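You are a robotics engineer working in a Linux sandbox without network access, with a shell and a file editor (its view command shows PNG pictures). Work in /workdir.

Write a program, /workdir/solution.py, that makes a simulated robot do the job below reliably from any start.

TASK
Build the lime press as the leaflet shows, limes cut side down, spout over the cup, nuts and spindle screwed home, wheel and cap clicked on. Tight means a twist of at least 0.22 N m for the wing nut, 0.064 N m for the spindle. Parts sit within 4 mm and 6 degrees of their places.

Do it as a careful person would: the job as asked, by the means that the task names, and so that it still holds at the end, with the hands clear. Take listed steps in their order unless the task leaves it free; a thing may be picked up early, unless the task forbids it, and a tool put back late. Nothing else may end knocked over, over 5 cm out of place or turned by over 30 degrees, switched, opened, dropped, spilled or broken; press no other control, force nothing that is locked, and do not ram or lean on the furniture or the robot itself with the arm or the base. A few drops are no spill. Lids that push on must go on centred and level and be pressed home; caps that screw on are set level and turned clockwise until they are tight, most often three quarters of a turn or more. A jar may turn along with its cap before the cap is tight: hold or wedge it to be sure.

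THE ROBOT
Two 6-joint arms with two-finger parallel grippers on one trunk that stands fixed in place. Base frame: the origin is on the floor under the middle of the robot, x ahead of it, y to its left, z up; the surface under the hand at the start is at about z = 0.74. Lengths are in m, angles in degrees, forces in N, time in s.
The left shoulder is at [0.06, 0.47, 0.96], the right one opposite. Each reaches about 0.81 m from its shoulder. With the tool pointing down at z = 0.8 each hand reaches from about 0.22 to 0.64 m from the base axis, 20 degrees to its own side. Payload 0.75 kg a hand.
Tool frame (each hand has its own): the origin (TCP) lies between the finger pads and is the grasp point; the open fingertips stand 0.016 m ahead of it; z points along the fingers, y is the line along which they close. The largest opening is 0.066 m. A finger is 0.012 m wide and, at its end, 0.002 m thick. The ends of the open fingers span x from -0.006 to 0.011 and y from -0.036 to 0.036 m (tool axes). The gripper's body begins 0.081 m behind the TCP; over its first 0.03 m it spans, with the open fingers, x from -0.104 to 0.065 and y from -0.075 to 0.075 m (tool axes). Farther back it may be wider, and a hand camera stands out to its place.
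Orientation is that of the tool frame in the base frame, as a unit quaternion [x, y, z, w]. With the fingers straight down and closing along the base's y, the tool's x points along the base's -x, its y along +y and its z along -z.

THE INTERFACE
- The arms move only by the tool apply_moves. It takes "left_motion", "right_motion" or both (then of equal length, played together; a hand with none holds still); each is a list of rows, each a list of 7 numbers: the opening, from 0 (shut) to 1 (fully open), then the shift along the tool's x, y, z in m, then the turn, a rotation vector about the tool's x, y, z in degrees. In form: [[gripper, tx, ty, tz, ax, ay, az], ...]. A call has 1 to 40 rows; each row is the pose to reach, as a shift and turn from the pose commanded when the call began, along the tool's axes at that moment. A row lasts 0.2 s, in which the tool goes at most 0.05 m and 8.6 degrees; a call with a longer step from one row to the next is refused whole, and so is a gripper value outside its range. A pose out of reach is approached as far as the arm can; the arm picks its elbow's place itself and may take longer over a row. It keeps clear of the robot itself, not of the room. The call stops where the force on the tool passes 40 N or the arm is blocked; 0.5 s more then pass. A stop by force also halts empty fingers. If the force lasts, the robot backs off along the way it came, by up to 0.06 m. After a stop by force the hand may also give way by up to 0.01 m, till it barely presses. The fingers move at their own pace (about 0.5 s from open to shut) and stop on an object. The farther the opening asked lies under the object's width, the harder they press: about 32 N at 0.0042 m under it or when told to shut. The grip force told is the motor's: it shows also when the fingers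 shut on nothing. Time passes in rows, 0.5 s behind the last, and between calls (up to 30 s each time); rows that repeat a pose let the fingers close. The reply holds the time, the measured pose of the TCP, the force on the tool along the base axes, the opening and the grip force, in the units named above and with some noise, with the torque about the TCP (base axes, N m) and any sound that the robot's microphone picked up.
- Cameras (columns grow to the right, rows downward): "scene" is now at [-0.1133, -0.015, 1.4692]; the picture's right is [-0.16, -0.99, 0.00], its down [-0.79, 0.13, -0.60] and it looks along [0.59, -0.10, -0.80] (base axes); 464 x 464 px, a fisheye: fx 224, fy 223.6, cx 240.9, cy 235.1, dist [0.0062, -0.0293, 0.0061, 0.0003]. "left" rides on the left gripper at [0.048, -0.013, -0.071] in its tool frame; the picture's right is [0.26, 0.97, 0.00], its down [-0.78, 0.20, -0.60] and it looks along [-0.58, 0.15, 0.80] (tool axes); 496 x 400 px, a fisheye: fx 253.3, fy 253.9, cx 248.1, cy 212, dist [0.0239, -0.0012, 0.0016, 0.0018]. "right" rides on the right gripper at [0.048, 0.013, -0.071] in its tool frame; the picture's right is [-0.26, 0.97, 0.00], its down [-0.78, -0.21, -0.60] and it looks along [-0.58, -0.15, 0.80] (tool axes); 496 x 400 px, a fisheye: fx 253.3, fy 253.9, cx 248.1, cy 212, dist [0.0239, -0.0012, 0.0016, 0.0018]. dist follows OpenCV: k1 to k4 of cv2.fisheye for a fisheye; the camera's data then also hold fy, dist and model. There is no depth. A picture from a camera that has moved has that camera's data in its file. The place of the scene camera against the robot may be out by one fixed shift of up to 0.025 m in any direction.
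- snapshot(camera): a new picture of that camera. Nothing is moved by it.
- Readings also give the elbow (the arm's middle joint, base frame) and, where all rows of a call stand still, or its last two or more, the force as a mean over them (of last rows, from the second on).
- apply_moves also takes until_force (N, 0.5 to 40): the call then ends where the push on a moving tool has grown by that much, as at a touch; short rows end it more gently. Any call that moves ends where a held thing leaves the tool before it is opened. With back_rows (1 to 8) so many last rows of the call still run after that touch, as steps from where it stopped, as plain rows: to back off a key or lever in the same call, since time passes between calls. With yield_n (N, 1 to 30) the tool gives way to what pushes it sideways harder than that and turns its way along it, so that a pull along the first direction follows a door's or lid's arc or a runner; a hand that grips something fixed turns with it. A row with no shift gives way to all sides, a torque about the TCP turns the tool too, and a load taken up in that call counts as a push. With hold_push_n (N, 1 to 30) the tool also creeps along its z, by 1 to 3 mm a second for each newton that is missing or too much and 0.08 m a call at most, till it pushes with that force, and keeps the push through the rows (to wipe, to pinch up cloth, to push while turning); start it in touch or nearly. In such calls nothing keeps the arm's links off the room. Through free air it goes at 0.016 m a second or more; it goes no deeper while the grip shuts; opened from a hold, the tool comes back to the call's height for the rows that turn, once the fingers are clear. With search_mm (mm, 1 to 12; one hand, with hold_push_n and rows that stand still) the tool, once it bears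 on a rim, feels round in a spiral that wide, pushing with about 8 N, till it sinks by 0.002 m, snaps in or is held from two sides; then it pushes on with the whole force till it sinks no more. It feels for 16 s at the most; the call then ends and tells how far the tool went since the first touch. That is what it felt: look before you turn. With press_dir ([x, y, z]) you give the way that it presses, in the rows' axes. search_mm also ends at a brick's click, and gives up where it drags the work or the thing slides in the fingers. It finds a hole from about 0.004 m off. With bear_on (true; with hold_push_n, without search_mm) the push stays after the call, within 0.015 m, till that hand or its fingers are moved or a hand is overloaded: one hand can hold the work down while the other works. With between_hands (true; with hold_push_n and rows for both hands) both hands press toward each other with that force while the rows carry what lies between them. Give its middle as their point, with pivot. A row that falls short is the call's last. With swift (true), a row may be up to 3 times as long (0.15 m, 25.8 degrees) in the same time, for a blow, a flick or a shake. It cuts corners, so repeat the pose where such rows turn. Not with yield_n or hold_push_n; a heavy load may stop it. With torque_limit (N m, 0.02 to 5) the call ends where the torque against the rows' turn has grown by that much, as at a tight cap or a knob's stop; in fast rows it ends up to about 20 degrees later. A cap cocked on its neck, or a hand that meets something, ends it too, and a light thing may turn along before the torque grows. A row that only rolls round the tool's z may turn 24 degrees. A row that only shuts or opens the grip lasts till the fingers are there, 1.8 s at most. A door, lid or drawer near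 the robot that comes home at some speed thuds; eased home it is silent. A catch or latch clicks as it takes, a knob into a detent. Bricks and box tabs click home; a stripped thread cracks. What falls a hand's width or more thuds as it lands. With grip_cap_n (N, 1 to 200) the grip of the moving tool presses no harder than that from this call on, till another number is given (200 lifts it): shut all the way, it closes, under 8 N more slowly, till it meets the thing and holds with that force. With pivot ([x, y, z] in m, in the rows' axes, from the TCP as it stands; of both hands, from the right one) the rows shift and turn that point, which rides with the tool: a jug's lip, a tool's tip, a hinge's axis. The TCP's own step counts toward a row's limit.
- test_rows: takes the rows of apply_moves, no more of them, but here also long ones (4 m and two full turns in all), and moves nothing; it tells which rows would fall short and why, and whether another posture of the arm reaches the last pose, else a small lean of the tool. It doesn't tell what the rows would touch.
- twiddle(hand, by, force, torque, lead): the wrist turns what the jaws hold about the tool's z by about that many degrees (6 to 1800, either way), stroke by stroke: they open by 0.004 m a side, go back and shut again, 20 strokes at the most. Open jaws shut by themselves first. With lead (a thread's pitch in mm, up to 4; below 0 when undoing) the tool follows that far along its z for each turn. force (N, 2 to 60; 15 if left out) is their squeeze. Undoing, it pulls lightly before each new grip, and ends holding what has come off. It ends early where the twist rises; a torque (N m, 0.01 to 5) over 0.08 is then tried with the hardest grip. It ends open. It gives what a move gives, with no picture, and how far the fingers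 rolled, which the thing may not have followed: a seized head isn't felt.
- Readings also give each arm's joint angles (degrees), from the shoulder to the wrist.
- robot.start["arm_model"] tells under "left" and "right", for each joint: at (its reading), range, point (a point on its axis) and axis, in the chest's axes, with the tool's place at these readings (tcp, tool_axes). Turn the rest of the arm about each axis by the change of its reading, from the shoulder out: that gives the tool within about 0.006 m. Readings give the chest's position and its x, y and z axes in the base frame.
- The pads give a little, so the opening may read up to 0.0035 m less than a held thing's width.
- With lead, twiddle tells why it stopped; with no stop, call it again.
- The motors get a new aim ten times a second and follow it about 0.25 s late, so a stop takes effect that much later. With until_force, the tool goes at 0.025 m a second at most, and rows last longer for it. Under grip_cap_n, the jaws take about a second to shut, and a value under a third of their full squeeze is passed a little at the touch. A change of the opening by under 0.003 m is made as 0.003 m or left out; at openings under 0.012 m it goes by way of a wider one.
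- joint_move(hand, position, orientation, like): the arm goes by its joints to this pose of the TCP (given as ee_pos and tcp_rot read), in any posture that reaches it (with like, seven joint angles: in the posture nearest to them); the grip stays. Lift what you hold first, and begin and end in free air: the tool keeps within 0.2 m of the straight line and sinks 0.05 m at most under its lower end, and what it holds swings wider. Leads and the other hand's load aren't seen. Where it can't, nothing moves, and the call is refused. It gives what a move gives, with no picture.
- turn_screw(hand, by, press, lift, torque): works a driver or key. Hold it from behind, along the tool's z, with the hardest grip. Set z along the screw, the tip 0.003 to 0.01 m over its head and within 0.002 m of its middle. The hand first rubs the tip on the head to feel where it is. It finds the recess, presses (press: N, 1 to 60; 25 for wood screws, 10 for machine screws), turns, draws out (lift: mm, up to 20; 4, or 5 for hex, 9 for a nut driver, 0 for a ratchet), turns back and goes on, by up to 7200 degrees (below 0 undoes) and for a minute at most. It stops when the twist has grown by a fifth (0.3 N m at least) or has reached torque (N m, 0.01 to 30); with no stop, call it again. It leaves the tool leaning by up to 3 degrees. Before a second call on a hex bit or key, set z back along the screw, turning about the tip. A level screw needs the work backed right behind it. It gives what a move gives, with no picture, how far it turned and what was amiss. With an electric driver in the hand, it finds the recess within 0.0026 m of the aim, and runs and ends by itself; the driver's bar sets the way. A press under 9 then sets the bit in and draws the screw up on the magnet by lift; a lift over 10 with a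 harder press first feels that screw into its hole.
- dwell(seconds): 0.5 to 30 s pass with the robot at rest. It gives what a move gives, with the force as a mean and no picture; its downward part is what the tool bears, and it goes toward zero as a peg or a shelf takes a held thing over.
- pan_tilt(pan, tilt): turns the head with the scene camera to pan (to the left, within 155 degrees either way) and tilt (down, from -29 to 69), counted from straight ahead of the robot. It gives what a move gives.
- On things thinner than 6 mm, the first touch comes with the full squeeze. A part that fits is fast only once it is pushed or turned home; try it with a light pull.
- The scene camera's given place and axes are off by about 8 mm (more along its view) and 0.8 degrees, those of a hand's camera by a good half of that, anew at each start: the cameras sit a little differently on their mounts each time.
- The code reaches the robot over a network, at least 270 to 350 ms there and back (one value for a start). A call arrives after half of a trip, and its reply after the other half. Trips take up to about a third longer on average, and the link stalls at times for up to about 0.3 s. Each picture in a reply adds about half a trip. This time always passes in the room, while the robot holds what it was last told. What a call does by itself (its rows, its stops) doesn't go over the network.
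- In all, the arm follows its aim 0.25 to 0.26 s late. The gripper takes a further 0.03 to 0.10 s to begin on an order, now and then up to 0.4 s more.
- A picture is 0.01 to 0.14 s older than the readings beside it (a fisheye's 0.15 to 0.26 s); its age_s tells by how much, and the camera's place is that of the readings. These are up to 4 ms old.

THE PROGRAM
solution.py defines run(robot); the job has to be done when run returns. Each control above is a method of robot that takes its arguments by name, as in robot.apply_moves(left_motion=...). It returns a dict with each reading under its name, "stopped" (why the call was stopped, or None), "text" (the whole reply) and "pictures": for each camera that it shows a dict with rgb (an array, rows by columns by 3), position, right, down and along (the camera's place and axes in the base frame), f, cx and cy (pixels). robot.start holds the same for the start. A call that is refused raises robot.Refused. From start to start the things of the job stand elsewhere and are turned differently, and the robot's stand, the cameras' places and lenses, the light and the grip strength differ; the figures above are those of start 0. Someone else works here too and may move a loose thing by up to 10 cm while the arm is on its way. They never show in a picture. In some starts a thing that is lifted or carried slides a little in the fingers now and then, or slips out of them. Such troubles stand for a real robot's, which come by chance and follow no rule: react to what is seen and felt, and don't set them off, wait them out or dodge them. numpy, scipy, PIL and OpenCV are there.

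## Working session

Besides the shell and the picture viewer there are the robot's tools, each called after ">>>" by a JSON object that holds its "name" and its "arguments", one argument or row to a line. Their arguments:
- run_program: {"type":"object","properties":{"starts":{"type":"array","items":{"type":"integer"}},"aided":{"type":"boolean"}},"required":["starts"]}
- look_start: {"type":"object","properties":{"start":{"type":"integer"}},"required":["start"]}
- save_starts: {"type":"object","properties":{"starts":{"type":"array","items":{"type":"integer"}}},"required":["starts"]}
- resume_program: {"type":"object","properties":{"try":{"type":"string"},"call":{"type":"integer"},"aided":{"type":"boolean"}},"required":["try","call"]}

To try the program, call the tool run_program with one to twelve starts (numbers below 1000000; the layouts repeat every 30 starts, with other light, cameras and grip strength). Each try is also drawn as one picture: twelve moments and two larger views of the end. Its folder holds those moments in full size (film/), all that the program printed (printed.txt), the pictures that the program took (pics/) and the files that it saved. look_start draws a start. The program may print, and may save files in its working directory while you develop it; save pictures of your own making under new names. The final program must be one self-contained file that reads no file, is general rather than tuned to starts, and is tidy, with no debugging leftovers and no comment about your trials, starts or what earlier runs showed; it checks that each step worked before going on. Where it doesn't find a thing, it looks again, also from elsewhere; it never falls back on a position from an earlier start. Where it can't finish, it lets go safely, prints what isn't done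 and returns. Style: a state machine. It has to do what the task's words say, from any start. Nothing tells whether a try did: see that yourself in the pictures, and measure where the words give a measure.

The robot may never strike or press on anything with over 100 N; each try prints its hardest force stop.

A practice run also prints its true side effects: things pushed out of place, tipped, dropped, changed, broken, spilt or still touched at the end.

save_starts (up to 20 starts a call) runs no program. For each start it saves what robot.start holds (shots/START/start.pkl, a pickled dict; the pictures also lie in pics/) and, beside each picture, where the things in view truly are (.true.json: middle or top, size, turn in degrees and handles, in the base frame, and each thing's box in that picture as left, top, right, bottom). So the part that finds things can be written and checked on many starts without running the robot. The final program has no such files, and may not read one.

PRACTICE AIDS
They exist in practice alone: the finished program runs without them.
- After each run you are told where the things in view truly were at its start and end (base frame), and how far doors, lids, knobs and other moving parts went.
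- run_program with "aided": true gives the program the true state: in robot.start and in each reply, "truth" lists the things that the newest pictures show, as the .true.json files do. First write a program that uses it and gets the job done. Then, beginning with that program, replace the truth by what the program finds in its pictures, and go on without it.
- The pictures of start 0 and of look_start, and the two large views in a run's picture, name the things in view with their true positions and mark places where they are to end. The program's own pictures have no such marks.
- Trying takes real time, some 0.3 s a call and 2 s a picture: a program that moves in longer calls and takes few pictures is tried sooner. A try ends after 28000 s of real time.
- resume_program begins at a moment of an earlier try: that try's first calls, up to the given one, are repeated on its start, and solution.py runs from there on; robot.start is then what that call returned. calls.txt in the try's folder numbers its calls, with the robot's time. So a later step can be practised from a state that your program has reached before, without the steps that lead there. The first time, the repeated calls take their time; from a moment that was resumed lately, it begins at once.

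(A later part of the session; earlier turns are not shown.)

```bash
cd /workdir; cat src/15_shapes.py src/16_parts.py src/20_view.py
```

```text
# ---------------------------------------------------------------- shapes

def lathe(profile, at=(0, 0, 0)):
    """Rings of a turned body; the profile (radius, height in mm) runs out along the foot and then up."""
    radius, height = np.array(profile, float).T
    sides = 24 if radius.max() < 10 else 32 if radius.max() < 30 else 56
    angles = np.arange(sides) * 2 * np.pi / sides
    rings = np.stack(np.broadcast_arrays(radius[:, None] * np.cos(angles), radius[:, None] * np.sin(angles),
                                         height[:, None]), -1)
    return (rings + at) * MM


def tube(inner, outer, low, high, at=(0, 0, 0)):
    return lathe([(inner, low), (outer, low), (outer, high), (inner, high), (inner, low)], at)


def slab(outline, low, high, axes=np.eye(3)):
    """Rings of a convex outline (mm, anticlockwise) drawn out from low to high."""
    outline = np.array(outline, float)
    middle = np.tile(outline.mean(0), (len(outline), 1))
    rings = [np.column_stack([ring, np.full(len(ring), z)])
             for ring, z in ((middle, low), (outline, low), (outline, high), (middle, high))]
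    return np.array(rings) @ axes.T * MM


def block(xs, ys, zs):
    return slab([(xs[0], ys[0]), (xs[1], ys[0]), (xs[1], ys[1]), (xs[0], ys[1])], *zs)


def rounded(corners, radius):
    """An anticlockwise convex outline with its corners rounded."""
    corners, outline = np.array(corners, float), []
    for before, corner, after in zip(np.roll(corners, 1, 0), corners, np.roll(corners, -1, 0)):
        first = bearing(corner - before) - np.pi / 2
        sweep = wrap(bearing(after - corner) - bearing(corner - before))
        spokes = np.array([(np.cos(a), np.sin(a)) for a in first + np.linspace(0, sweep, 7)])
        outline += list(corner + radius * (spokes - spokes[3] / np.cos(sweep / 2)))
    return outline


class Shape:
    """A solid made of lofts: triangles that block the sight, edges to match and points to keep clear of."""

    def __init__(self, *lofts, spacing=1.5 * MM):
        triangles, edges = [], []
        for rings in lofts:
            onward = np.roll(rings, -1, 1)
            normal = unit(np.cross(onward[1:] - rings[:-1], rings[1:] - onward[:-1]))
            triangles += [np.stack([rings[:-1], onward[:-1], onward[1:]], -2),
                          np.stack([rings[:-1], onward[1:], rings[1:]], -2)]
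            below = normal[-1:] if np.allclose(rings[0], rings[-1]) else normal[:1]
            edges += [np.stack([rings[:-1], onward[:-1], np.concatenate([below, normal[:-1]]), normal], -2),
                      np.stack([rings[:-1], rings[1:], np.roll(normal, 1, 1), normal], -2)]
        triangles = np.concatenate([t.reshape(-1, 3, 3) for t in triangles])
        area = length(np.cross(triangles[:, 1] - triangles[:, 0], triangles[:, 2] - triangles[:, 0]))
        self.triangles = triangles[area > 1e-10]
        self.corners = np.unique(self.triangles.reshape(-1, 3).round(5), axis=0)
        self.middle = (self.corners.min(0) + self.corners.max(0)) / 2 * Z
        self.radius = length(self.corners - self.middle).max()
        self.sample_edges(np.concatenate([e.reshape(-1, 4, 3) for e in edges]), spacing)
        self.sample_surface(max(2 * spacing, 3 * MM))

    def sample_edges(self, edges, spacing):
        edges = edges[(length(edges[:, 1] - edges[:, 0]) > 1e-5) & ((edges[:, 2] * edges[:, 3]).sum(1) < 0.9999)]
        span = length(edges[:, 1] - edges[:, 0])
        counts = np.ceil(span / spacing).astype(int)
        share = np.concatenate([(np.arange(count) + 0.5) / count for count in counts])[:, None]
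        start, end, self.left_normal, self.right_normal = np.repeat(edges, counts, 0).transpose(1, 0, 2)
        self.edge_points = start + share * (end - start)
        self.edge_steps = (end - start) / np.repeat(counts, counts)[:, None]
        self.crease = (self.left_normal * self.right_normal).sum(1) < np.cos(35 * DEG)

    def sample_surface(self, spacing):
        a, b, c = self.triangles.transpose(1, 0, 2)
        normal = np.cross(b - a, c - a)
        area = length(normal) / 2
        count = int(6 * area.sum() / spacing ** 2) + 50
        random = np.random.default_rng(0)
        chosen = random.choice(len(area), count, p=area / area.sum())
        points = np.einsum("nk,nkj->nj", random.dirichlet(np.ones(3), count), self.triangles[chosen])
        kept = np.unique(np.floor(points / spacing).astype(int), axis=0, return_index=True)[1]
        self.points, self.normals = points[kept], unit(normal[chosen][kept])

    def outline(self, eye):
        """Points and steps along the creases and limbs that face an eye given in the shape's frame."""
        sight = eye - self.edge_points
        left, right = (sight * self.left_normal).sum(1) > 0, (sight * self.right_normal).sum(1) > 0
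        shown = (left != right) | (self.crease & left)
        return self.edge_points[shown], self.edge_steps[shown]

    def hides(self, eye, points, slack=1.0 * MM):
        """Which points lie behind the shape as seen from the eye, all in the shape's frame."""
        rays, toward = points - eye, self.middle - eye
        hidden = np.zeros(len(points), bool)
        near = length(np.cross(unit(rays), toward)) < self.radius
        near &= length(rays) > length(toward) - self.radius
        if near.any():
            corners = self.triangles - eye
            planes = np.cross(corners, np.roll(corners, -1, 1))
            volume = (planes[:, 0] * corners[:, 2]).sum(1)
            planes = (planes[volume < -1e-14] / volume[volume < -1e-14, None, None]).astype(np.float32)
            u, v, w = (rays[near].astype(np.float32) @ planes[:, k].T for k in range(3))
            ahead = u + v + w > 1 + slack / length(rays[near])[:, None]
            hidden[near] = ((np.minimum(np.minimum(u, v), w) >= 0) & ahead).any(1)
        return hidden


# ---------------------------------------------------------------- the parts, in mm, each as it stands when built in

POST_SPAN, CUP_AHEAD = 94, 111.5
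WING = [(8.0, 1.5), (17.9, 8.2), (19.6, 16.9), (15.7, 23.0), (11.1, 21.0), (8.0, 12.0)]
FLAT = np.array([[0, 0, 1.0], [1, 0, 0], [0, 1, 0]])

BASE_OUTLINE = [(-65.5, -112.6), (35.5, -112.6), (150, -39.3), (150, 39.3), (35.5, 112.6), (-65.5, 112.6)]
DOME = [(22.4 * abs(np.cos(a)) ** 0.92, 25.6 * np.sin(a) ** 0.92) for a in np.linspace(0, np.pi / 2, 12)]
SPOUT = [block((75, 102.5), ys, zs) for ys, zs in (((-13.7, 13.7), (6.5, 9)), ((-13.7, -11.4), (9, 23)),
                                                   ((11.4, 13.7), (9, 23)))]


class Kind(Shape):
    """A kind of thing: its colour, the height of its plainest outline, the sweep of turns in which it looks
    different when upright, and the other ways it may lie, each as a tilt and a spin about its axis."""

    def __init__(self, colour, level, sweep, *lofts, rests=(), spacing=2.5):
        super().__init__(*lofts, spacing=spacing * MM)
        self.colour, self.level, self.sweep = colour, level * MM, sweep * DEG
        self.rests = [turn(Y, tilt * DEG) @ turn(Z, spin * DEG) for tilt, spin in ((0, 0), *rests)]

    def resting(self, axes, place, support=TABLE):
        """The frame with these axes that lies on a level support, its middle over a place."""
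        middle = axes @ self.middle
        return pose((*(place[:2] - middle[:2]), support - (self.corners @ axes[2]).min()), axes)


KINDS = {
    "base": Kind("green", 16, 360, slab(rounded(BASE_OUTLINE, 20), 3, 12),
                 lathe([(0, 12), (47, 12), (47, 72), (41.1, 72), (41.1, 66), (0, 66)]),
                 tube(24, 27.5, 12, 15, (CUP_AHEAD, 0, 0)), block((0, 5), (0, 5), (0, 3)),
                 *[lathe([(0, 12), (8.7, 12), (8.7, 112), (3.8, 112), (3.8, 195), (0, 195)], (0, y, 0))
                   for y in (-POST_SPAN, POST_SPAN)], spacing=3),
    "leaflet": Kind("paper", 8, 70, slab([(0, 0), (195, 0), (135, 265), (1, 4)], -210, 210, turn(X, np.pi / 2)),
                    spacing=5),
    "rack": Kind("wood", 8, 360, block((-55, 55), (-140, 140), (0, 8)), tube(7.5, 15.5, 8, 40, (24, 110, 0)),
                 *[lathe([(0, 8), (3.2, 8), (3.2, 22), (0, 22)], (25, y, 0)) for y in (0, 50)],
                 *[block((-46, -6), (y - 4, y + 4), (8, 16)) for y in (-18, -60)], spacing=3),
    "board": Kind("white", 8, 180, block((-38, 38), (-95, 95), (0, 8)), spacing=3),
    "pan": Kind("steel", 28, 0, lathe([(0, 0), (40, 0), (40, 6.5), (76, 6.5), (76, 28), (74, 28), (74, 9), (0, 9)]),
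                *SPOUT, spacing=3),
    "ring": Kind("steel", 50, 0, tube(55.7, 59.2, 0, 50), spacing=3),
    "plate": Kind("green", 4, 0, lathe([(0, 0), (53.6, 0), (53.6, 5.5), (15.7, 5.8), (11.8, 12), (11.3, 39), (0, 39)])),
    "sieve": Kind("brass", 4, 0, lathe([(0, 0), (53.8, 0), (53.8, 2), (5.3, 2), (5.3, 24), (0, 24)])),
    "crossbar": Kind("green", 16, 180, block((-15, 15), (-110, 110), (0, 16)), tube(7.6, 14.1, 16, 19.7),
                     *[tube(4.69, 4.7, 16, 16.01, (0, y, 0)) for y in (-POST_SPAN, POST_SPAN)]),
    "lime": Kind("lime", 8, 0, lathe([(0, 0), *DOME]), spacing=2),
    "wheel": Kind("black", 16, 0, tube(20.9, 27.9, 1, 14.5), tube(5.4, 11, 0, 16), spacing=2),
    "strainer": Kind("black", 28, 0, lathe([(15, 0), (16, 0), (21, 11), (27.5, 11), (27.5, 23), (26, 23),
                                            (26, 12.3), (20.2, 12.3), (15, 0)]), spacing=2),
    "cup": Kind("steel", 40, 0, lathe([(0, 0), (22.8, 0), (25.8, 40), (24.8, 40), (21.8, 1.5), (0, 1.5)]), spacing=2),
    "cap": Kind("red", 16, 0, lathe([(5.2, 0), (8.8, 0), (8.8, 13.3), (5, 17.8), (0, 17.8)]), spacing=1),
    "sleeve": Kind("brass", 50, 0, tube(4.4, 8.9, 0, 50), rests=[(90, 0)], spacing=1.5),
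    "washer": Kind("steel", 16, 0, tube(4.4, 10.6, 0, 3), spacing=1),
    "spindle": Kind("steel", 16, 0, lathe([(0, 0), (3.6, 0), (6.9, 3.7), (6.9, 46), (14, 46), (14, 61), (4.6, 61),
                                           (4.6, 88), (0, 88)]), rests=[(85, 0)], spacing=1.5),
    "nut": Kind("steel", 16, 180, tube(4.3, 8.45, 0, 11.3), slab(WING, -1.7, 1.7, FLAT),
                slab(WING, -1.7, 1.7, turn(Z, np.pi) @ FLAT), rests=[(90, 0)], spacing=1),
}
COUNTS = {"lime": 3, "sleeve": 2, "washer": 2, "nut": 2}
FIXTURES = ("leaflet", "rack", "board")


@dataclass(eq=False)
class Thing:
    name: str
    frame: np.ndarray
    score: float = 0.0
    built: bool = False

    @property
    def kind(self):
        return KINDS[self.name]

    @property
    def middle(self):
        return carry(self.frame, self.kind.middle)

    @property
    def points(self):
        return carry(self.frame, self.kind.points)


# ---------------------------------------------------------------- pictures

def given_camera(picture):
    axes = np.column_stack([picture["right"], picture["down"], picture["along"]])
    return pose(picture["position"], Rotation.from_matrix(axes).as_matrix())


def above(value, limit, width):
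    """A soft step from 0 to 1."""
    return np.clip(0.5 + (value - limit) / width, 0, 1)


def tints(image, window):
    """How well each pixel fits each colour, from 0 to 1; the window spans the surroundings, in pixels."""
    image = np.clip(image, 0, 255).astype(np.uint8)
    red, green, blue = np.log(image + np.float32(8)).transpose(2, 0, 1)
    usual = np.log(cv2.medianBlur(image, window | 1) + np.float32(8)).transpose(2, 0, 1)
    warm, yellow, dark = red - green, green - blue, usual[0] - red
    unlike = np.maximum(above(dark, 0.14, 0.16), above(usual[0] - usual[2] - red + blue, 0.14, 0.16))
    greenish, dull = above(-warm, 0.08, 0.15), above(0.17, np.abs(warm - 0.13), 0.1) * above(-yellow, -0.45, 0.2)
    return {"green": greenish * above(-yellow, -0.85, 0.3), "lime": greenish * above(yellow, 0.8, 0.3),
            "red": above(warm, 0.7, 0.3), "brass": above(warm, 0.03, 0.1) * above(yellow, 0.95, 0.4),
            "black": dull * above(dark, 0.6, 0.5), "steel": dull * unlike,
            "wood": above(warm, 0.14, 0.1) * above(yellow, 0.48, 0.2),
            "white": above(-yellow, -0.1, 0.1) * above(red, 5.2, 0.3),
            "paper": above(-warm, -0.1, 0.08) * above(-yellow, -0.3, 0.15) * (1 - greenish)}


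def edge_tensor(image):
    """The colour gradient's structure tensor (xx, xy, yy), scaled by the brightness around."""
    image = cv2.GaussianBlur(image.astype(np.float32), (0, 0), 0.6)
    scale = 1 / (cv2.GaussianBlur(image.mean(2), (0, 0), 4) + 60)
    across, down = (cv2.Scharr(image, -1, *order) / 32 * scale[..., None] for order in ((1, 0), (0, 1)))
    return np.stack([(across * across).mean(2), (across * down).mean(2), (down * down).mean(2)], -1)


class View:
    """A fisheye picture with the pose of its camera."""

    def __init__(self, picture, arm=None):
        self.rgb = np.asarray(picture["rgb"], np.uint8)
        self.focal = np.array([picture["f"], picture["fy"]])
        self.centre = np.array([picture["cx"], picture["cy"]])
        self.dist = np.array(picture["dist"])
        self.arm, self.frame = arm, given_camera(picture)
        if arm:
            self.motor, self.opening = arm.motor.copy(), arm.opening
            self.locate()

    def locate(self):
        self.tool = self.arm.tool_at(self.arm.true_angles(self.motor))
        self.frame = self.tool @ self.arm.mount

    @property
    def eye(self):
        return self.frame[:3, 3]

    def stretch(self, angle):
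        square, k = angle * angle, self.dist
        return 1 + square * (k[0] + square * (k[1] + square * (k[2] + square * k[3])))

    def pixels(self, points, frame=None):
        frame = self.frame if frame is None else frame
        local = (points - frame[:3, 3]) @ frame[:3, :3]
        across = np.hypot(local[..., 0], local[..., 1]) + 1e-12
        angle = np.minimum(np.arctan2(across, local[..., 2]), 1.5)
        return self.centre + self.focal * local[..., :2] * (angle * self.stretch(angle) / across)[..., None]

    def local_rays(self, pixels):
        flat = (pixels - self.centre) / self.focal
        bent = angle = length(flat)
        for _ in range(5):
            angle = bent / self.stretch(angle)
        return np.concatenate([unit(flat) * np.sin(angle)[..., None], np.cos(angle)[..., None]], -1)

    def on_level(self, pixels, height):
        rays = self.local_rays(np.asarray(pixels, float)) @ self.frame[:3, :3].T
        return self.eye + rays * (height - self.eye[2]) / np.minimum(rays[..., 2:], -1e-3)

    def sample(self, image, pixels):
        """Bilinear values of an image at pixels of shape (rows, columns, 2)."""
        return cv2.remap(image, pixels.astype(np.float32), None, cv2.INTER_LINEAR)

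    @cached_property
    def gradients(self):
        return edge_tensor(self.rgb)

    @cached_property
    def tints(self):
        return tints(self.rgb, 71)

    def edge_strength(self, pixels, normals, offsets):
        """From 0 to 1, how plain an edge runs across each normal at each offset along it."""
        scan = pixels[:, None] + normals[:, None] * offsets[:, None]
        xx, xy, yy = cv2.split(cv2.remap(self.gradients, scan.astype(np.float32), None, cv2.INTER_CUBIC))
        nx, ny = normals.T[..., None]
        across = np.maximum(nx * nx * xx + 2 * nx * ny * xy + ny * ny * yy, 0)
        strength = np.maximum(np.sqrt(across) - np.sqrt(np.maximum(xx + yy - across, 0)), 0)
        return strength / (strength + 0.03)

    def shows(self, pixels):
        columns, rows = np.clip(np.round(pixels), 0, np.array(self.clear_mask.shape[::-1]) - 1).astype(int).T
        return self.clear_mask[rows, columns] > 0

    @cached_property
    def clear_mask(self):
        """Where neither the lens's rim nor a finger is."""
        rows, columns = self.rgb.shape[:2]
        mask = np.zeros((rows, columns), np.uint8)
        cv2.circle(mask, tuple(np.round(self.centre).astype(int).tolist()), int(self.focal[0] * 1.06), 1, -1)
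        mask[:2] = mask[-2:] = mask[:, :2] = mask[:, -2:] = 0
        if self.arm:
            cover = np.zeros_like(mask)
            for side, piece in itertools.product((1, -1), FINGER_PIECES):
                corners = on_finger(piece, side, self.opening)
                dense = np.concatenate([np.linspace(a, b, 6) for a, b in itertools.combinations(corners, 2)])
                cv2.fillConvexPoly(cover, cv2.convexHull(self.pixels(dense, self.arm.mount).astype(np.int32)), 1)
            mask[cv2.dilate(cover, np.ones((5, 5), np.uint8)) > 0] = 0
        return mask


# Finger outlines in mm and tool axes, y counted from the fingertip's inner face.
FINGER_EDGES = [[(-1.27, -0.05, 16), (-25.21, 6.66, -50)],
                [(9.0, 0, 16), (-1.27, -0.05, 16)],
                [(8.38, 2.25, 16), (16.67, 19.92, -25)]]
FINGER_PIECES = [[(-1.3, 0, 16), (9, 0, 16), (8.4, 2.3, 16), (-1.3, 2.3, 16), (-29, 7.7, -60), (-29, 24, -60),
                  (21, 5.5, -40), (19.5, 26, -40)],
                 [(21, 5.5, -40), (19.5, 26, -40), (33, 7, -52), (33, 26, -52), (33, 7.5, -66), (33, 26, -66),
                  (-29, 7.7, -60), (-29, 26, -60), (0, 9, -90), (0, 26, -90)]]


def on_finger(points_mm, side, opening):
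    return (np.array(points_mm) * MM + [0, opening / 2, 0]) * [1, side, 1]
```

```bash
cd /workdir; cat src/30_calib.py src/40_fit.py
```

```text
# ---------------------------------------------------------------- calibration

def fit_mount(arm, views):
    """Finds the camera's pose in the tool frame from the outline of the open fingers."""
    grey = np.percentile([view.rgb.mean(2) for view in views], 60, axis=0).astype(np.float32)
    grey, view = cv2.GaussianBlur(grey, (0, 0), 1.0), views[0]
    points, along, inner = [], [], []
    for side, (ends, count) in itertools.product((1, -1), zip(FINGER_EDGES, (16, 4, 16))):
        start, end = on_finger(ends, side, view.opening)
        points += list(np.linspace(start, end, count + 2)[1:-1])
        along += [unit(end - start)] * count
        inner += [on_finger((3, 2, 2), side, view.opening)] * count
    points, along, inner = np.array(points), np.array(along), np.array(inner)
    step, sigma = np.zeros(6), np.repeat([5 * MM, 0.4 * DEG], 3)
    for reach in (36, 24, 12, 6, 3, 3):
        mount = arm.mount @ twist(step)
        pixels = view.pixels(points, mount)
        normal = unit(view.pixels(points + 0.1 * MM * along, mount) - pixels)[:, ::-1] * [-1, 1]
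        normal *= np.sign(((pixels - view.pixels(inner, mount)) * normal).sum(1))[:, None]
        offsets = np.arange(-reach, reach + 0.1, 0.2)
        scan = pixels[:, None] + normal[:, None] * offsets[:, None]
        rise = (view.sample(grey, scan + normal[:, None]) - view.sample(grey, scan - normal[:, None]))
        found = scan[np.arange(len(scan)), rise.argmax(1)]

        def misses(x):
            return ((view.pixels(points, arm.mount @ twist(x)) - found) * normal).sum(1) / 0.15

        step, _ = robust_fit(misses, step, sigma, reach * 1.5)
    if np.median(np.abs(misses(step))) > 4:
        raise Failed(f"the {arm.side} camera doesn't show the fingers")
    arm.mount = arm.mount @ twist(step)


def grain_features(view):
    """Features of the wood's grain, found in the picture as laid onto the table."""
    cell = 1.0 * MM
    xs = np.arange(max(0.15, view.eye[0] - 0.3), min(0.9, view.eye[0] + 0.36), cell)
    ys = np.arange(view.eye[1] - 0.34, view.eye[1] + 0.34, cell)
    grid = np.stack(np.broadcast_arrays(xs[:, None], ys, TABLE), -1)
    pixels = view.pixels(grid)
    tone = np.log(view.rgb[..., 1:].astype(np.float32).mean(2) + 8)
    flat = view.sample(tone, pixels)
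    usable = view.sample(cv2.erode(view.clear_mask, np.ones((15, 15), np.uint8)), pixels)
    usable[unit(view.eye - grid)[..., 2] < 0.5] = 0
    flat = cv2.GaussianBlur(flat, (0, 0), 1.1) - cv2.GaussianBlur(flat, (0, 0), 8)
    flat = np.clip(128 + 1500 * flat, 0, 255).astype(np.uint8)
    sift = cv2.SIFT_create(contrastThreshold=0.02, edgeThreshold=20)
    spots = sorted({(k.pt, k.size): k.response for k in sift.detect(flat, usable)}.items(), key=lambda s: -s[1])
    if len(spots) < 20:
        return None
    spots, codes = sift.compute(flat, [cv2.KeyPoint(*place, size, 0) for (place, size), _ in spots[:1500]])
    places = np.array([[xs[0] + k.pt[1] * cell, ys[0] + k.pt[0] * cell, TABLE] for k in spots])
    return places, view.local_rays(view.pixels(places)), codes


def grain_matches(views):
    """Rays from pairs of views that meet on the table: two index arrays and two ray arrays."""
    features = [grain_features(view) for view in views]
    matcher, found = cv2.BFMatcher(), []
    for (i, a), (j, b) in itertools.combinations(enumerate(features), 2):
        if a is None or b is None or length(views[i].eye[:2] - views[j].eye[:2]) > 0.45:
            continue
        pairs = np.array([(m.queryIdx, m.trainIdx) for m, n in matcher.knnMatch(a[2], b[2], 2)
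                          if m.distance < 0.8 * n.distance], int).reshape(-1, 2)
        pairs = pairs[length(a[0][pairs[:, 0]] - b[0][pairs[:, 1]]) < 0.11]
        if len(pairs) < 12:
            continue
        _, agree = cv2.findHomography(a[0][pairs[:, 0], :2] / MM, b[0][pairs[:, 1], :2] / MM, cv2.RANSAC, 1.3)
        pairs = pairs[agree[:, 0] > 0]
        if len(pairs) >= 12:
            found += [(i, j, a[1][m], b[1][n]) for m, n in pairs[::len(pairs) // 60 + 1]]
    if len(found) < 100:
        raise Failed("too little of the table's grain is seen")
    return [np.array(column) for column in zip(*found)]


def calibrate(arms, views):
    """Fits joint offsets, sag and camera mounts so that all views agree on the table's grain."""
    for arm in arms:
        fit_mount(arm, [view for view in views if view.arm is arm])
    for view in views:
        view.locate()
    first, second, first_rays, second_rays = grain_matches(views)
    mounts = [arm.mount for arm in arms]
    motors = np.array([view.motor for view in views])
    owners = [np.array([view.arm is arm for view in views]) for arm in arms]
    arm_sigma = np.concatenate([np.array([1.5, 2, 2, 3, 3, 3]) * DEG, np.array([1e-3, 0.1, 0.2, 0.4, 0.4, 1e-3]) * DEG,
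                                np.repeat([0.25 * MM, 0.1 * DEG], 3)])
    view_sigma = np.repeat([0.3 * MM, 0.05 * DEG], 3)
    sigma = np.concatenate([arm_sigma, arm_sigma, np.tile(view_sigma, len(views))])

    def cameras(x):
        frames = np.zeros((len(views), 4, 4))
        for arm, mount, owned, part in zip(arms, mounts, owners, x[:36].reshape(2, 18)):
            arm.offset, arm.sag, arm.mount = part[:6], part[6:12], mount @ twist(part[12:])
            frames[owned] = arm.tool_at(arm.true_angles(motors[owned])) @ arm.mount
        own = x[36:].reshape(-1, 6)
        return frames @ pose(own[:, :3], Rotation.from_rotvec(own[:, 3:]).as_matrix())

    def misses(x):
        frames, spots, blur = cameras(x), [], []
        for index, local in ((first, first_rays), (second, second_rays)):
            rays = np.einsum("nij,nj->ni", frames[index, :3, :3], local)
            distance = (TABLE - frames[index, 2, 3]) / rays[:, 2]
            spots.append(frames[index, :2, 3] + rays[:, :2] * distance[:, None])
            blur.append(distance / np.sqrt(np.abs(rays[:, 2])) * 0.002)
        return ((spots[0] - spots[1]) / np.hypot(*blur)[:, None]).ravel()

    x = np.zeros(len(sigma))
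    for scale in (100, 20, 5, 2, 1, 1):
        x, spread = robust_fit(misses, x, sigma, scale, rounds=2)
    miss = np.median(np.abs(misses(x)))
    if miss > 1.5:
        raise Failed("the pictures of the table don't agree")
    for view, frame in zip(views, cameras(x)):
        view.locate()
        view.frame = frame
    return x, spread, miss, first, second


# ---------------------------------------------------------------- fitting shapes to pictures

def hidden_by(things, eye, points):
    hidden = np.zeros(len(points), bool)
    for thing in things:
        back = inverse(thing.frame)
        hidden |= thing.kind.hides(carry(back, eye), carry(back, points))
    return hidden


def seen_edges(shape, frame, view, blockers=(), most=260):
    """Where a placed shape's edges show: their points, pixels and normals in the picture."""
    eye = carry(inverse(frame), view.eye)
    local, steps = shape.outline(eye)
    points = carry(frame, local)
    pixels = view.pixels(points)
    along = view.pixels(carry(frame, local + 0.1 * steps)) - pixels
    run = np.cumsum(10 * length(along) * view.shows(pixels))
    kept = np.diff(np.floor(run / max(1.5, run.max(initial=0) / most / 1.3)), prepend=0) > 0
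    kept[kept] = ~shape.hides(eye, local[kept])
    kept[kept] = ~hidden_by(blockers, view.eye, points[kept])
    return points[kept], pixels[kept], unit(along[kept])[:, ::-1] * [-1, 1]


class Probe:
    """The edges that views should show of a placed shape, and how they shift with a small move of it."""

    def __init__(self, shape, frame, views, blockers, most=260):
        self.frame, self.pivot, self.scans, slopes = frame, carry(frame, shape.middle), [], [np.zeros((0, 6))]
        for view in views:
            points, pixels, normals = seen_edges(shape, frame, view, blockers, most)
            if len(points):
                shift = ((view.pixels(points + 1e-4 * np.eye(3)[:, None]) - pixels) * normals).sum(-1).T / 1e-4
                slopes.append(np.hstack([shift, np.cross(points - self.pivot, shift)]))
                self.scans.append((view, pixels, normals))
        self.slope = np.concatenate(slopes)

    def strength(self, offsets):
        return np.concatenate([view.edge_strength(pixels, normals, offsets) for view, pixels, normals in self.scans])

    def moved(self, step):
        return pose(self.pivot) @ twist(step) @ pose(-self.pivot) @ self.frame

    def best_move(self, spread, tries=1200):
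        """Of many random moves within a spread (6 x n), the one that puts the most edges on edges, and its merit."""
        draws = np.random.default_rng(0).uniform(-1, 1, (spread.shape[1], tries))
        draws[:, 0] = 0
        shifts = (self.slope @ spread).astype(np.float32) @ draws.astype(np.float32)
        reach = float(np.clip(np.percentile(np.abs(shifts[:, :50]).max(1), 90), 2, 60))
        strength = self.strength(np.linspace(-reach, reach, 2 * int(reach) + 21)).astype(np.float32)
        count = strength.shape[1]
        strength = cv2.GaussianBlur(strength, (0, 1), count / 30) - cv2.GaussianBlur(strength, (0, 1), count / 8)
        index = np.clip((shifts / reach + 1) * (count - 1) / 2 + 0.5, 0, count - 1).astype(np.int32)
        merit = np.take_along_axis(strength, index, 1).sum(0) / (len(index) + 15)
        return spread @ draws[:, merit.argmax()], merit.max()

    def refined(self, spread, gone):
        """The move onto the nearest edges and their agreement with it; gone is the move made so far."""
        offsets = np.arange(-3, 3.01, 0.2)
        strength = self.strength(offsets)
        peaks = np.where((strength >= np.roll(strength, 1, 1)) & (strength > np.roll(strength, -1, 1)), strength, 0)
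        peaks[:, [0, -1]] = 0
        slope, x = self.slope @ spread, np.zeros(spread.shape[1])
        made = np.linalg.lstsq(spread, gone, rcond=None)[0]
        for window in (1.5, 1.2, 1.0, 0.8, 0.7, 0.7):
            votes = peaks * np.exp(-0.5 * ((offsets - (slope @ x)[:, None]) / window) ** 2)
            weighted = slope.T * votes.max(1) ** 2
            x = np.linalg.solve(weighted @ slope + 2 * np.eye(len(x)), weighted @ offsets[votes.argmax(1)] - 2 * made)
        return spread @ x, votes.max(1)


def freedom(shift, lift, tilt, spin):
    """How far a thing may be from where it is thought: sideways and up in mm, tilted and spun in degrees."""
    return np.diag([shift * MM, shift * MM, lift * MM, tilt * DEG, tilt * DEG, spin * DEG])


def fit_pose(shape, frame, views, spread, blockers=(), search=(1, 0.4, 0.15)):
    """Moves a placed shape, within a spread, onto the views' edges; gives its frame and a score from 0 to 1."""
    gone, agreement = np.zeros(6), [0]
    for share in (*search, None, None):
        probe = Probe(shape, frame, views, blockers, 260 if share is None else 120)
        if len(probe.slope) < 12:
            return frame, 0.0
        if share is None:
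            step, agreement = probe.refined(spread, gone)
        else:
            step, _ = probe.best_move(spread * share)
        frame, gone = probe.moved(step), gone + step
    return frame, float(np.sum(agreement) / (len(agreement) + 15))
```

```bash
cd /workdir; cat src/50_find.py; cat exp/common.py exp/survey.py; cat build.py
```

```text
# ---------------------------------------------------------------- finding things

CELL = 1.5 * MM
WORK_AREA = np.array([[0.13, -0.68], [0.85, 0.76]])
SURE, DOUBTFUL = 0.28, 0.2
SEARCH_ORDER = [("base",), ("leaflet", "rack", "board"),
                ("pan", "ring", "plate", "sieve", "crossbar", "lime", "wheel", "strainer", "cup", "cap", "sleeve"),
                ("washer", "spindle", "nut")]


def free_sight(view, tall):
    """From 0 to 1, how far each pixel is from the fingers and from the given tall things."""
    mask = view.clear_mask.copy()
    for thing in tall:
        cover = np.zeros_like(mask)
        columns, rows = np.clip(view.pixels(thing.points), 0, np.array(mask.shape[::-1]) - 1).astype(int).T
        cover[rows, columns] = 1
        cover = cv2.dilate(cover, np.ones((9, 9), np.uint8))
        mask[cv2.erode(cover, np.ones((5, 5), np.uint8)) > 0] = 0
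    return np.minimum(cv2.distanceTransform(mask, cv2.DIST_L2, 3) / 10, 1) ** 2 + 1e-5 * view.clear_mask


class Chart:
    """The table as seen from above, put together from views, sharp at one height."""

    def __init__(self, views, level, area, tall):
        self.low, self.level = area[0], level
        xs, ys = (np.arange(low, high, CELL) for low, high in area.T)
        grid = np.stack(np.broadcast_arrays(xs[:, None], ys, TABLE + level), -1)
        coarse = cv2.resize(grid, None, fx=0.25, fy=0.25)
        total, most = np.full((*grid.shape[:2], 4), 1e-20, np.float32), 0
        for view in views:
            sight = view.eye - coarse
            weight = unit(sight)[..., 2] ** 10 / (length(sight) / 0.3) ** 6
            fine = cv2.resize(np.dstack([view.pixels(coarse), weight]).astype(np.float32), grid.shape[1::-1])
            most = most + fine[..., 2] * view.sample(view.clear_mask * 255, fine[..., :2])
            weight = fine[..., 2] * view.sample(free_sight(view, tall).astype(np.float32), fine[..., :2])
            total += view.sample(cv2.cvtColor(view.rgb, cv2.COLOR_RGB2RGBA), fine[..., :2]) * weight[..., None]
        self.image = total[..., :3] / total[..., 3:] * 255
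        self.tints = tints(self.image, 61)
        xx, xy, yy = cv2.split(edge_tensor(self.image))
        strength = np.hypot(xx - yy, 2 * xy) ** 0.5 + 1e-9
        self.edges = np.dstack([yy - xx, 2 * xy]) / (strength * (strength + 0.03))[..., None]
        blind = cv2.dilate((total[..., 3] < 1e-3 * most).astype(np.uint8), np.ones((3, 3), np.uint8)) > 0
        self.edges[blind] = 0
        clutter = cv2.GaussianBlur(length(self.edges), (0, 0), 3) - length(cv2.GaussianBlur(self.edges, (0, 0), 3))
        self.tints["steel"] = 0.3 * self.tints["steel"] * ~blind + above(clutter, 0.22, 0.3)

    def stencil(self, kind, axes, cell):
        """What edges and colour to expect of a thing with these axes, around its middle."""
        frame = kind.resting(axes, np.zeros(2), 0)
        eye = carry(inverse(frame), 20 * Z)
        points, steps = kind.outline(eye)
        heights = np.abs(carry(frame, points)[:, 2] - self.level)
        kept = heights < heights.min() + 12 * MM
        kept[kept] = ~kind.hides(eye, points[kept])
        points, steps = carry(frame, points[kept]), steps[kept] @ axes.T
        body = carry(frame, kind.points)
        half = int(np.abs(body[:, :2]).max() / cell) + 5
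        stencil = np.zeros((2 * half + 1, 2 * half + 1, 3), np.float32)
        doubled, share = 2 * bearing(steps), length(steps[:, :2]) / length(steps[:, :2]).sum()
        np.add.at(stencil, tuple(np.round(points[:, :2] / cell).astype(int).T + half),
                  np.column_stack([-np.cos(doubled), -np.sin(doubled), 0 * share]) * share[:, None])
        inside = np.zeros(stencil.shape[:2], np.uint8)
        inside[tuple(np.round(body[:, :2] / cell).astype(int).T + half)] = 1
        inside = cv2.morphologyEx(inside, cv2.MORPH_CLOSE, np.ones((3, 3), np.uint8))
        border = cv2.dilate(inside, np.ones((7, 7), np.uint8)) - inside
        stencil[..., 2] = 0.5 * (inside / inside.sum() - 0.8 * border / border.sum())
        return stencil

    def guesses(self, kind, rest):
        """Frames where the chart looks like a thing lying in one way, with their scores, the best first."""
        shrink = 3 if kind.radius > 0.12 else 2 if kind.radius > 0.04 else 1
        cell = CELL * shrink
        layers = cv2.GaussianBlur(np.dstack([self.edges, self.tints[kind.colour]]), (0, 0), 0.8 * shrink)
        layers = layers[::shrink, ::shrink].copy()
        sweep = kind.sweep if rest[2, 2] > 0.99 else 2 * np.pi
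        yaws = np.linspace(-sweep / 2, sweep / 2, int(sweep * kind.radius / cell / 3) + 1, endpoint=False)
        best, best_yaw = np.full(layers.shape[:2], -1, np.float32), np.zeros(layers.shape[:2])
        for yaw in yaws:
            stencil = self.stencil(kind, turn(Z, yaw) @ rest, cell)
            padded = cv2.copyMakeBorder(layers, *[len(stencil) // 2] * 4, cv2.BORDER_CONSTANT)
            score = cv2.matchTemplate(padded, stencil, cv2.TM_CCORR)
            best_yaw[score > best] = yaw
            best = np.maximum(best, score)
        peaks = np.argwhere((best == cv2.dilate(best, np.ones((11, 11), np.uint8))) & (best > 0.08))
        return [(best[i, j], kind.resting(turn(Z, best_yaw[i, j]) @ rest, self.low + np.array([i, j]) * cell))
                for i, j in peaks]


def best_views(views, thing, others, count=4):
    """The views that show a thing best: near, and with little of it hidden."""
    points = thing.points[::len(thing.kind.points) // 40 + 1]
    worth = np.array([view.shows(view.pixels(points)).mean() / length(view.eye - thing.middle) ** 2 for view in views])
    for index in np.argsort(-worth)[:2 * count]:
        worth[index] *= 1 - hidden_by(others, views[index].eye, points).mean()
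        worth[index] *= 1e3
    return [views[index] for index in np.argsort(-worth)[:count] if worth[index] > 0.1 * worth.max()]


def colour_agreement(thing, views, others):
    """The share of a thing's visible surface that has its colour."""
    stride = len(thing.kind.points) // 150 + 1
    points, normals = thing.points[::stride], thing.kind.normals[::stride] @ thing.frame[:3, :3].T
    found = [0.0]
    for view in views:
        seen = points[((unit(view.eye - points) * normals).sum(1) > 0.3) & view.shows(view.pixels(points))]
        seen = seen[~hidden_by([thing, *others], view.eye, seen)]
        if len(seen):
            found += list(view.sample(view.tints[thing.kind.colour], view.pixels(seen)[None])[0])
    return float(np.mean(found))


def overlaps(thing, other):
    """Whether a thing's middle lies where another thing is."""
    if other.name in ("rack", "board") and thing.kind.radius < 0.05:
        return False
    if thing.name == "leaflet":
        return thing.middle[0] < other.middle[0] and other.name == "base"
    gap = length((other.points - thing.middle)[:, :2]).min()
    return gap < 6 * MM or length(thing.middle[:2] - other.middle[:2]) < min(0.7 * other.kind.radius, 0.05)


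def aim_spout(pan, views):
    """Turns a fitted pan about its axis to where the pictures show its spout."""
    spout, frames = Shape(*SPOUT), [pan.frame @ pose(axes=turn(Z, yaw * DEG)) for yaw in range(0, 360, 3)]
    probes = [Probe(spout, frame, views, (), 80) for frame in frames]
    scores = [probe.strength(np.arange(-1.5, 2)).max(1).sum() / (len(probe.slope) + 30) if probe.scans else 0
              for probe in probes]
    pan.frame = frames[np.argmax(scores)]


def judge(thing, views, others, spread=None):
    """Fits a thing to the views that show it best and tells how well its edges and colour agree."""
    near = [other for other in others if other is not thing
            and (other.name == "base" or length(other.middle - thing.middle) < 0.2)]
    good = best_views(views, thing, near)
    if spread is None:
        spread = freedom(6, 8, 14, 14) if thing.kind.radius < 0.05 else freedom(8, 2, 1, 4)
    thing.frame, score = fit_pose(thing.kind, thing.frame, good, spread, near)
    thing.info = (score, colour_agreement(thing, good, near))
    return score * min(1.0, (0.3 if thing.kind.radius < 0.05 else 0.7) + 4 * thing.info[1])


def explore(thing, views, others):
    """Tries a small thing in every way that it may lie at its place, keeps the best and gives its score."""
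    near = [other for other in others if other is not thing and length(other.middle - thing.middle) < 0.15]
    good, kind, options = best_views(views, thing, near, 3), thing.kind, []
    for rest in kind.rests:
        sweep = kind.sweep if rest[2, 2] > 0.99 else 2 * np.pi
        for yaw in np.arange(0, sweep + DEG, 20 * DEG):
            frame = kind.resting(turn(Z, yaw) @ rest, thing.middle, support_under(thing, others))
            probe = Probe(kind, frame, good, near, 70)
            if len(probe.slope) > 12:
                step, merit = probe.best_move(freedom(0.45 * kind.radius / MM, 5, 10, 11), 3000)
                options.append((merit, Thing(thing.name, probe.moved(step))))
    rivals = [thing] + [option for _, option in sorted(options, key=lambda pair: -pair[0])[:4]]
    scores = [judge(rival, views, [other for other in others if other is not thing]) for rival in rivals]
    thing.frame = rivals[np.argmax(scores)].frame
    return max(scores)


def sightings(name, count, views, known, chart_at):
    """Fitted things of a kind beside the known ones, with their scores."""
    kind, found = KINDS[name], []
    for rest in kind.rests:
        levels = [kind.level] if rest[2, 2] > 0.99 else [8 * MM, 18 * MM]
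        guesses, tried = [guess for level in levels for guess in chart_at(level).guesses(kind, rest)], []
        for _, frame in sorted(guesses, key=lambda guess: -guess[0]):
            thing = Thing(name, frame)
            if any(length(thing.middle - spot) < 9 * MM for spot in tried) or any(overlaps(thing, o) for o in known):
                continue
            tried.append(thing.middle)
            thing.frame = shifted(frame, Z * (support_under(thing, known) - TABLE))
            thing.score = judge(thing, views, known)
            found.append(thing)
            if len(tried) >= count + (2 if kind.radius > 0.1 else 5):
                break
    found.sort(key=lambda thing: -thing.score)
    if len(kind.rests) > 1:
        for thing in found[:count + 5]:
            sure = [other for other in found if other.score > SURE]
            if len(assign([name] * count, sure, known)) < count and not any(overlaps(thing, other) for other in sure):
                thing.score = explore(thing, views, known)
    return found


def assign(names, seen, known):
    """Shares the spots where something is seen out among the names, so that the scores add up highest."""
    spots = []
    for thing in sorted(seen, key=lambda thing: -thing.score):
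        rivals = [spot[thing.name] for spot in spots if thing.name in spot]
        if thing.score > DOUBTFUL and not any(overlaps(thing, other) for other in known + rivals):
            spot = next((spot for spot in spots if length(thing.middle[:2] - spot["middle"]) < 0.6 * min(thing.kind.radius, spot["radius"])), None)
            if spot is None:
                spots.append(spot := {"middle": thing.middle[:2], "radius": thing.kind.radius})
            spot.setdefault(thing.name, thing)
    table = np.array([[spot[name].score if name in spot else 0 for spot in spots] for name in names])
    rows, columns = linear_sum_assignment(table.reshape(len(names), len(spots)), maximize=True)
    return [spots[column][names[row]] for row, column in zip(rows, columns) if table[row, column] > 0]


def find(names, views, known, area):
    """The things, one for each of the names if it is seen, that the views show beside the known ones."""
    found, charts = [], {}
    for group in SEARCH_ORDER:
        there = known + found
        masked = [thing for thing in there if thing.name not in ("rack", "board")]

        def chart_at(level):
            if (level, len(masked)) not in charts:
                charts[level, len(masked)] = Chart(views, level, area, masked)
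            return charts[level, len(masked)]

        seen = [thing for name in group if name in names
                for thing in sightings(name, names.count(name), views, there, chart_at)]
        for thing in assign([name for name in names if name in group], seen, there):
            if thing.name == "pan":
                aim_spout(thing, best_views(views, thing, there))
                judge(thing, views, there)
            found.append(thing)
    return found


def support_under(thing, known):
    """The height of the table, or of the fixture, under a thing's middle."""
    heights = [TABLE]
    for other in known:
        if other.name in ("rack", "board") and thing.kind.radius < 0.05:
            points = other.points
            heights += list(np.minimum(points[length((points - thing.middle)[:, :2]) < 4 * MM, 2], TABLE + 16 * MM))
    return max(heights)


def table_edge(views):
    """The x of the table's front edge, where the bright wood begins."""
    chart = Chart(views, 0, np.array([[0.1, -0.3], [0.4, 0.4]]), [])
    tone = np.log(chart.image[..., 1] + 20)
    bright = np.median(tone[-30:], 0)
    rise = np.median((tone[8:] - tone[:-8]) * (tone[8:] > bright - 0.3), 1)
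    return 0.1 + CELL * (np.convolve(rise, np.ones(5), "same").argmax() + 4)
from dev import Log
import time,pickle,os
np.set_printoptions(precision=2,suppress=True,linewidth=170)
def begin(robot,cal):
    robot=Log(robot);arms=[Arm(robot,'left'),Arm(robot,'right')]
    for a,(o,s,m) in zip(arms,pickle.load(open(f'/workdir/tmp/cal_{cal}.pkl','rb'))[0]): a.offset,a.sag,a.mount=o,s,m
    return robot,arms
def aimed(arm,target,dist,yaw,lean,roll=0,ray=(-0.3,0.0,0.95)):
    R=pointing_down(yaw*DEG,lean*DEG,roll*DEG)
    return pose(np.array(target)-R@(unit(np.array(ray))*dist+arm.mount[:3,3]),R)
def over(arm,goal,z=1.02,**kw):
    t=arm.tool
    if t[2,3]<z: arm.go(shifted(t,Z*(z-t[2,3])),0.04,rest=0)
    arm.go(shifted(goal,Z*max(0,z-goal[2,3])),0.04,rest=0)
    return arm.go(goal,0.03,rest=3,**kw)
def together(arms,goals,n,rest=1,**kw):
    """goals: function share->list of tool poses"""
    rows={}
    for k,arm in enumerate(arms):
        q=arm.true_angles(arm.wanted);path=[]
        for i in range(n): q=arm.solve(goals((i+1)/n)[k],q);path.append(q)
        aims=arm.aims_for(path);aims+=aims[-1:]*rest
        rows[f'{arm.side}_motion']=arm.rows(arm.tool_at(arm.aim),arm.tool_at(np.array(aims)));arm.aim=aims[-1]
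    r=arms[0].robot.apply_moves(**rows,**kw)
    for arm in arms: arm.take_reading(r)
    if r['stopped']: print('STOP',r['stopped'])
def state(arm,goal=None):
    t=arm.tool
    return f"{arm.side[0]} {(t[:3,3]-(0 if goal is None else goal[:3,3]))*1e3} F{arm.force} op{arm.opening*1e3:.1f} sq{arm.squeeze:.0f}"
def sounds(arm):
    return [l for l in arm.reply['text'].split('\n') if not l.startswith(('left_','right_','clock','chest','head'))]
from dev import Log
import time,pickle
SURVEY=[(0.30,0.40,0.96,0,0,0),(0.45,0.43,0.87,35,0,-20),(0.54,0.40,0.96,0,12,0),(0.42,0.36,0.90,-95,0,0),(0.47,0.24,1.0,-15,8,0),(0.36,0.27,0.99,-30,-15,20),(0.30,0.12,1.0,-20,0,0),(0.36,0.04,1.02,-50,25,0)]
def run(robot):
    robot=Log(robot);np.set_printoptions(precision=2,suppress=True,linewidth=170)
    arms=[Arm(robot,'left'),Arm(robot,'right')];views=[]
    for arm in arms: arm.jump(arm.solve(pose((0.3,0.4*arm.sign,1.03),pointing_down())))
    for arm in arms:
        s=arm.sign
        for x,y,z,yaw,lean,roll in SURVEY:
            goal=pose((x,y*s,z),pointing_down(yaw*s*DEG,lean*DEG,roll*s*DEG))
            if z>0.98 and arm.tool[2,3]<0.98: arm.go(shifted(arm.tool,Z*0.08),rest=0)
            st=arm.go(goal,0.03,rest=3);views.append(arm.look())
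        arm.go(pose((0.3,0.4*s,1.03),pointing_down()),0.03)
import glob,sys
src=''.join(open(f).read() for f in sorted(glob.glob('/workdir/src/*.py')))
open('/workdir/press.py','w').write(src)
if len(sys.argv)>1:
    if sys.argv[1]=='final': open('/workdir/solution.py','w').write(src)
    else: open('/workdir/solution.py','w').write(src+'\n\nimport sys; sys.path.insert(0,"/workdir")\n'+open('/workdir/exp/common.py').read()+open(sys.argv[1]).read())
```

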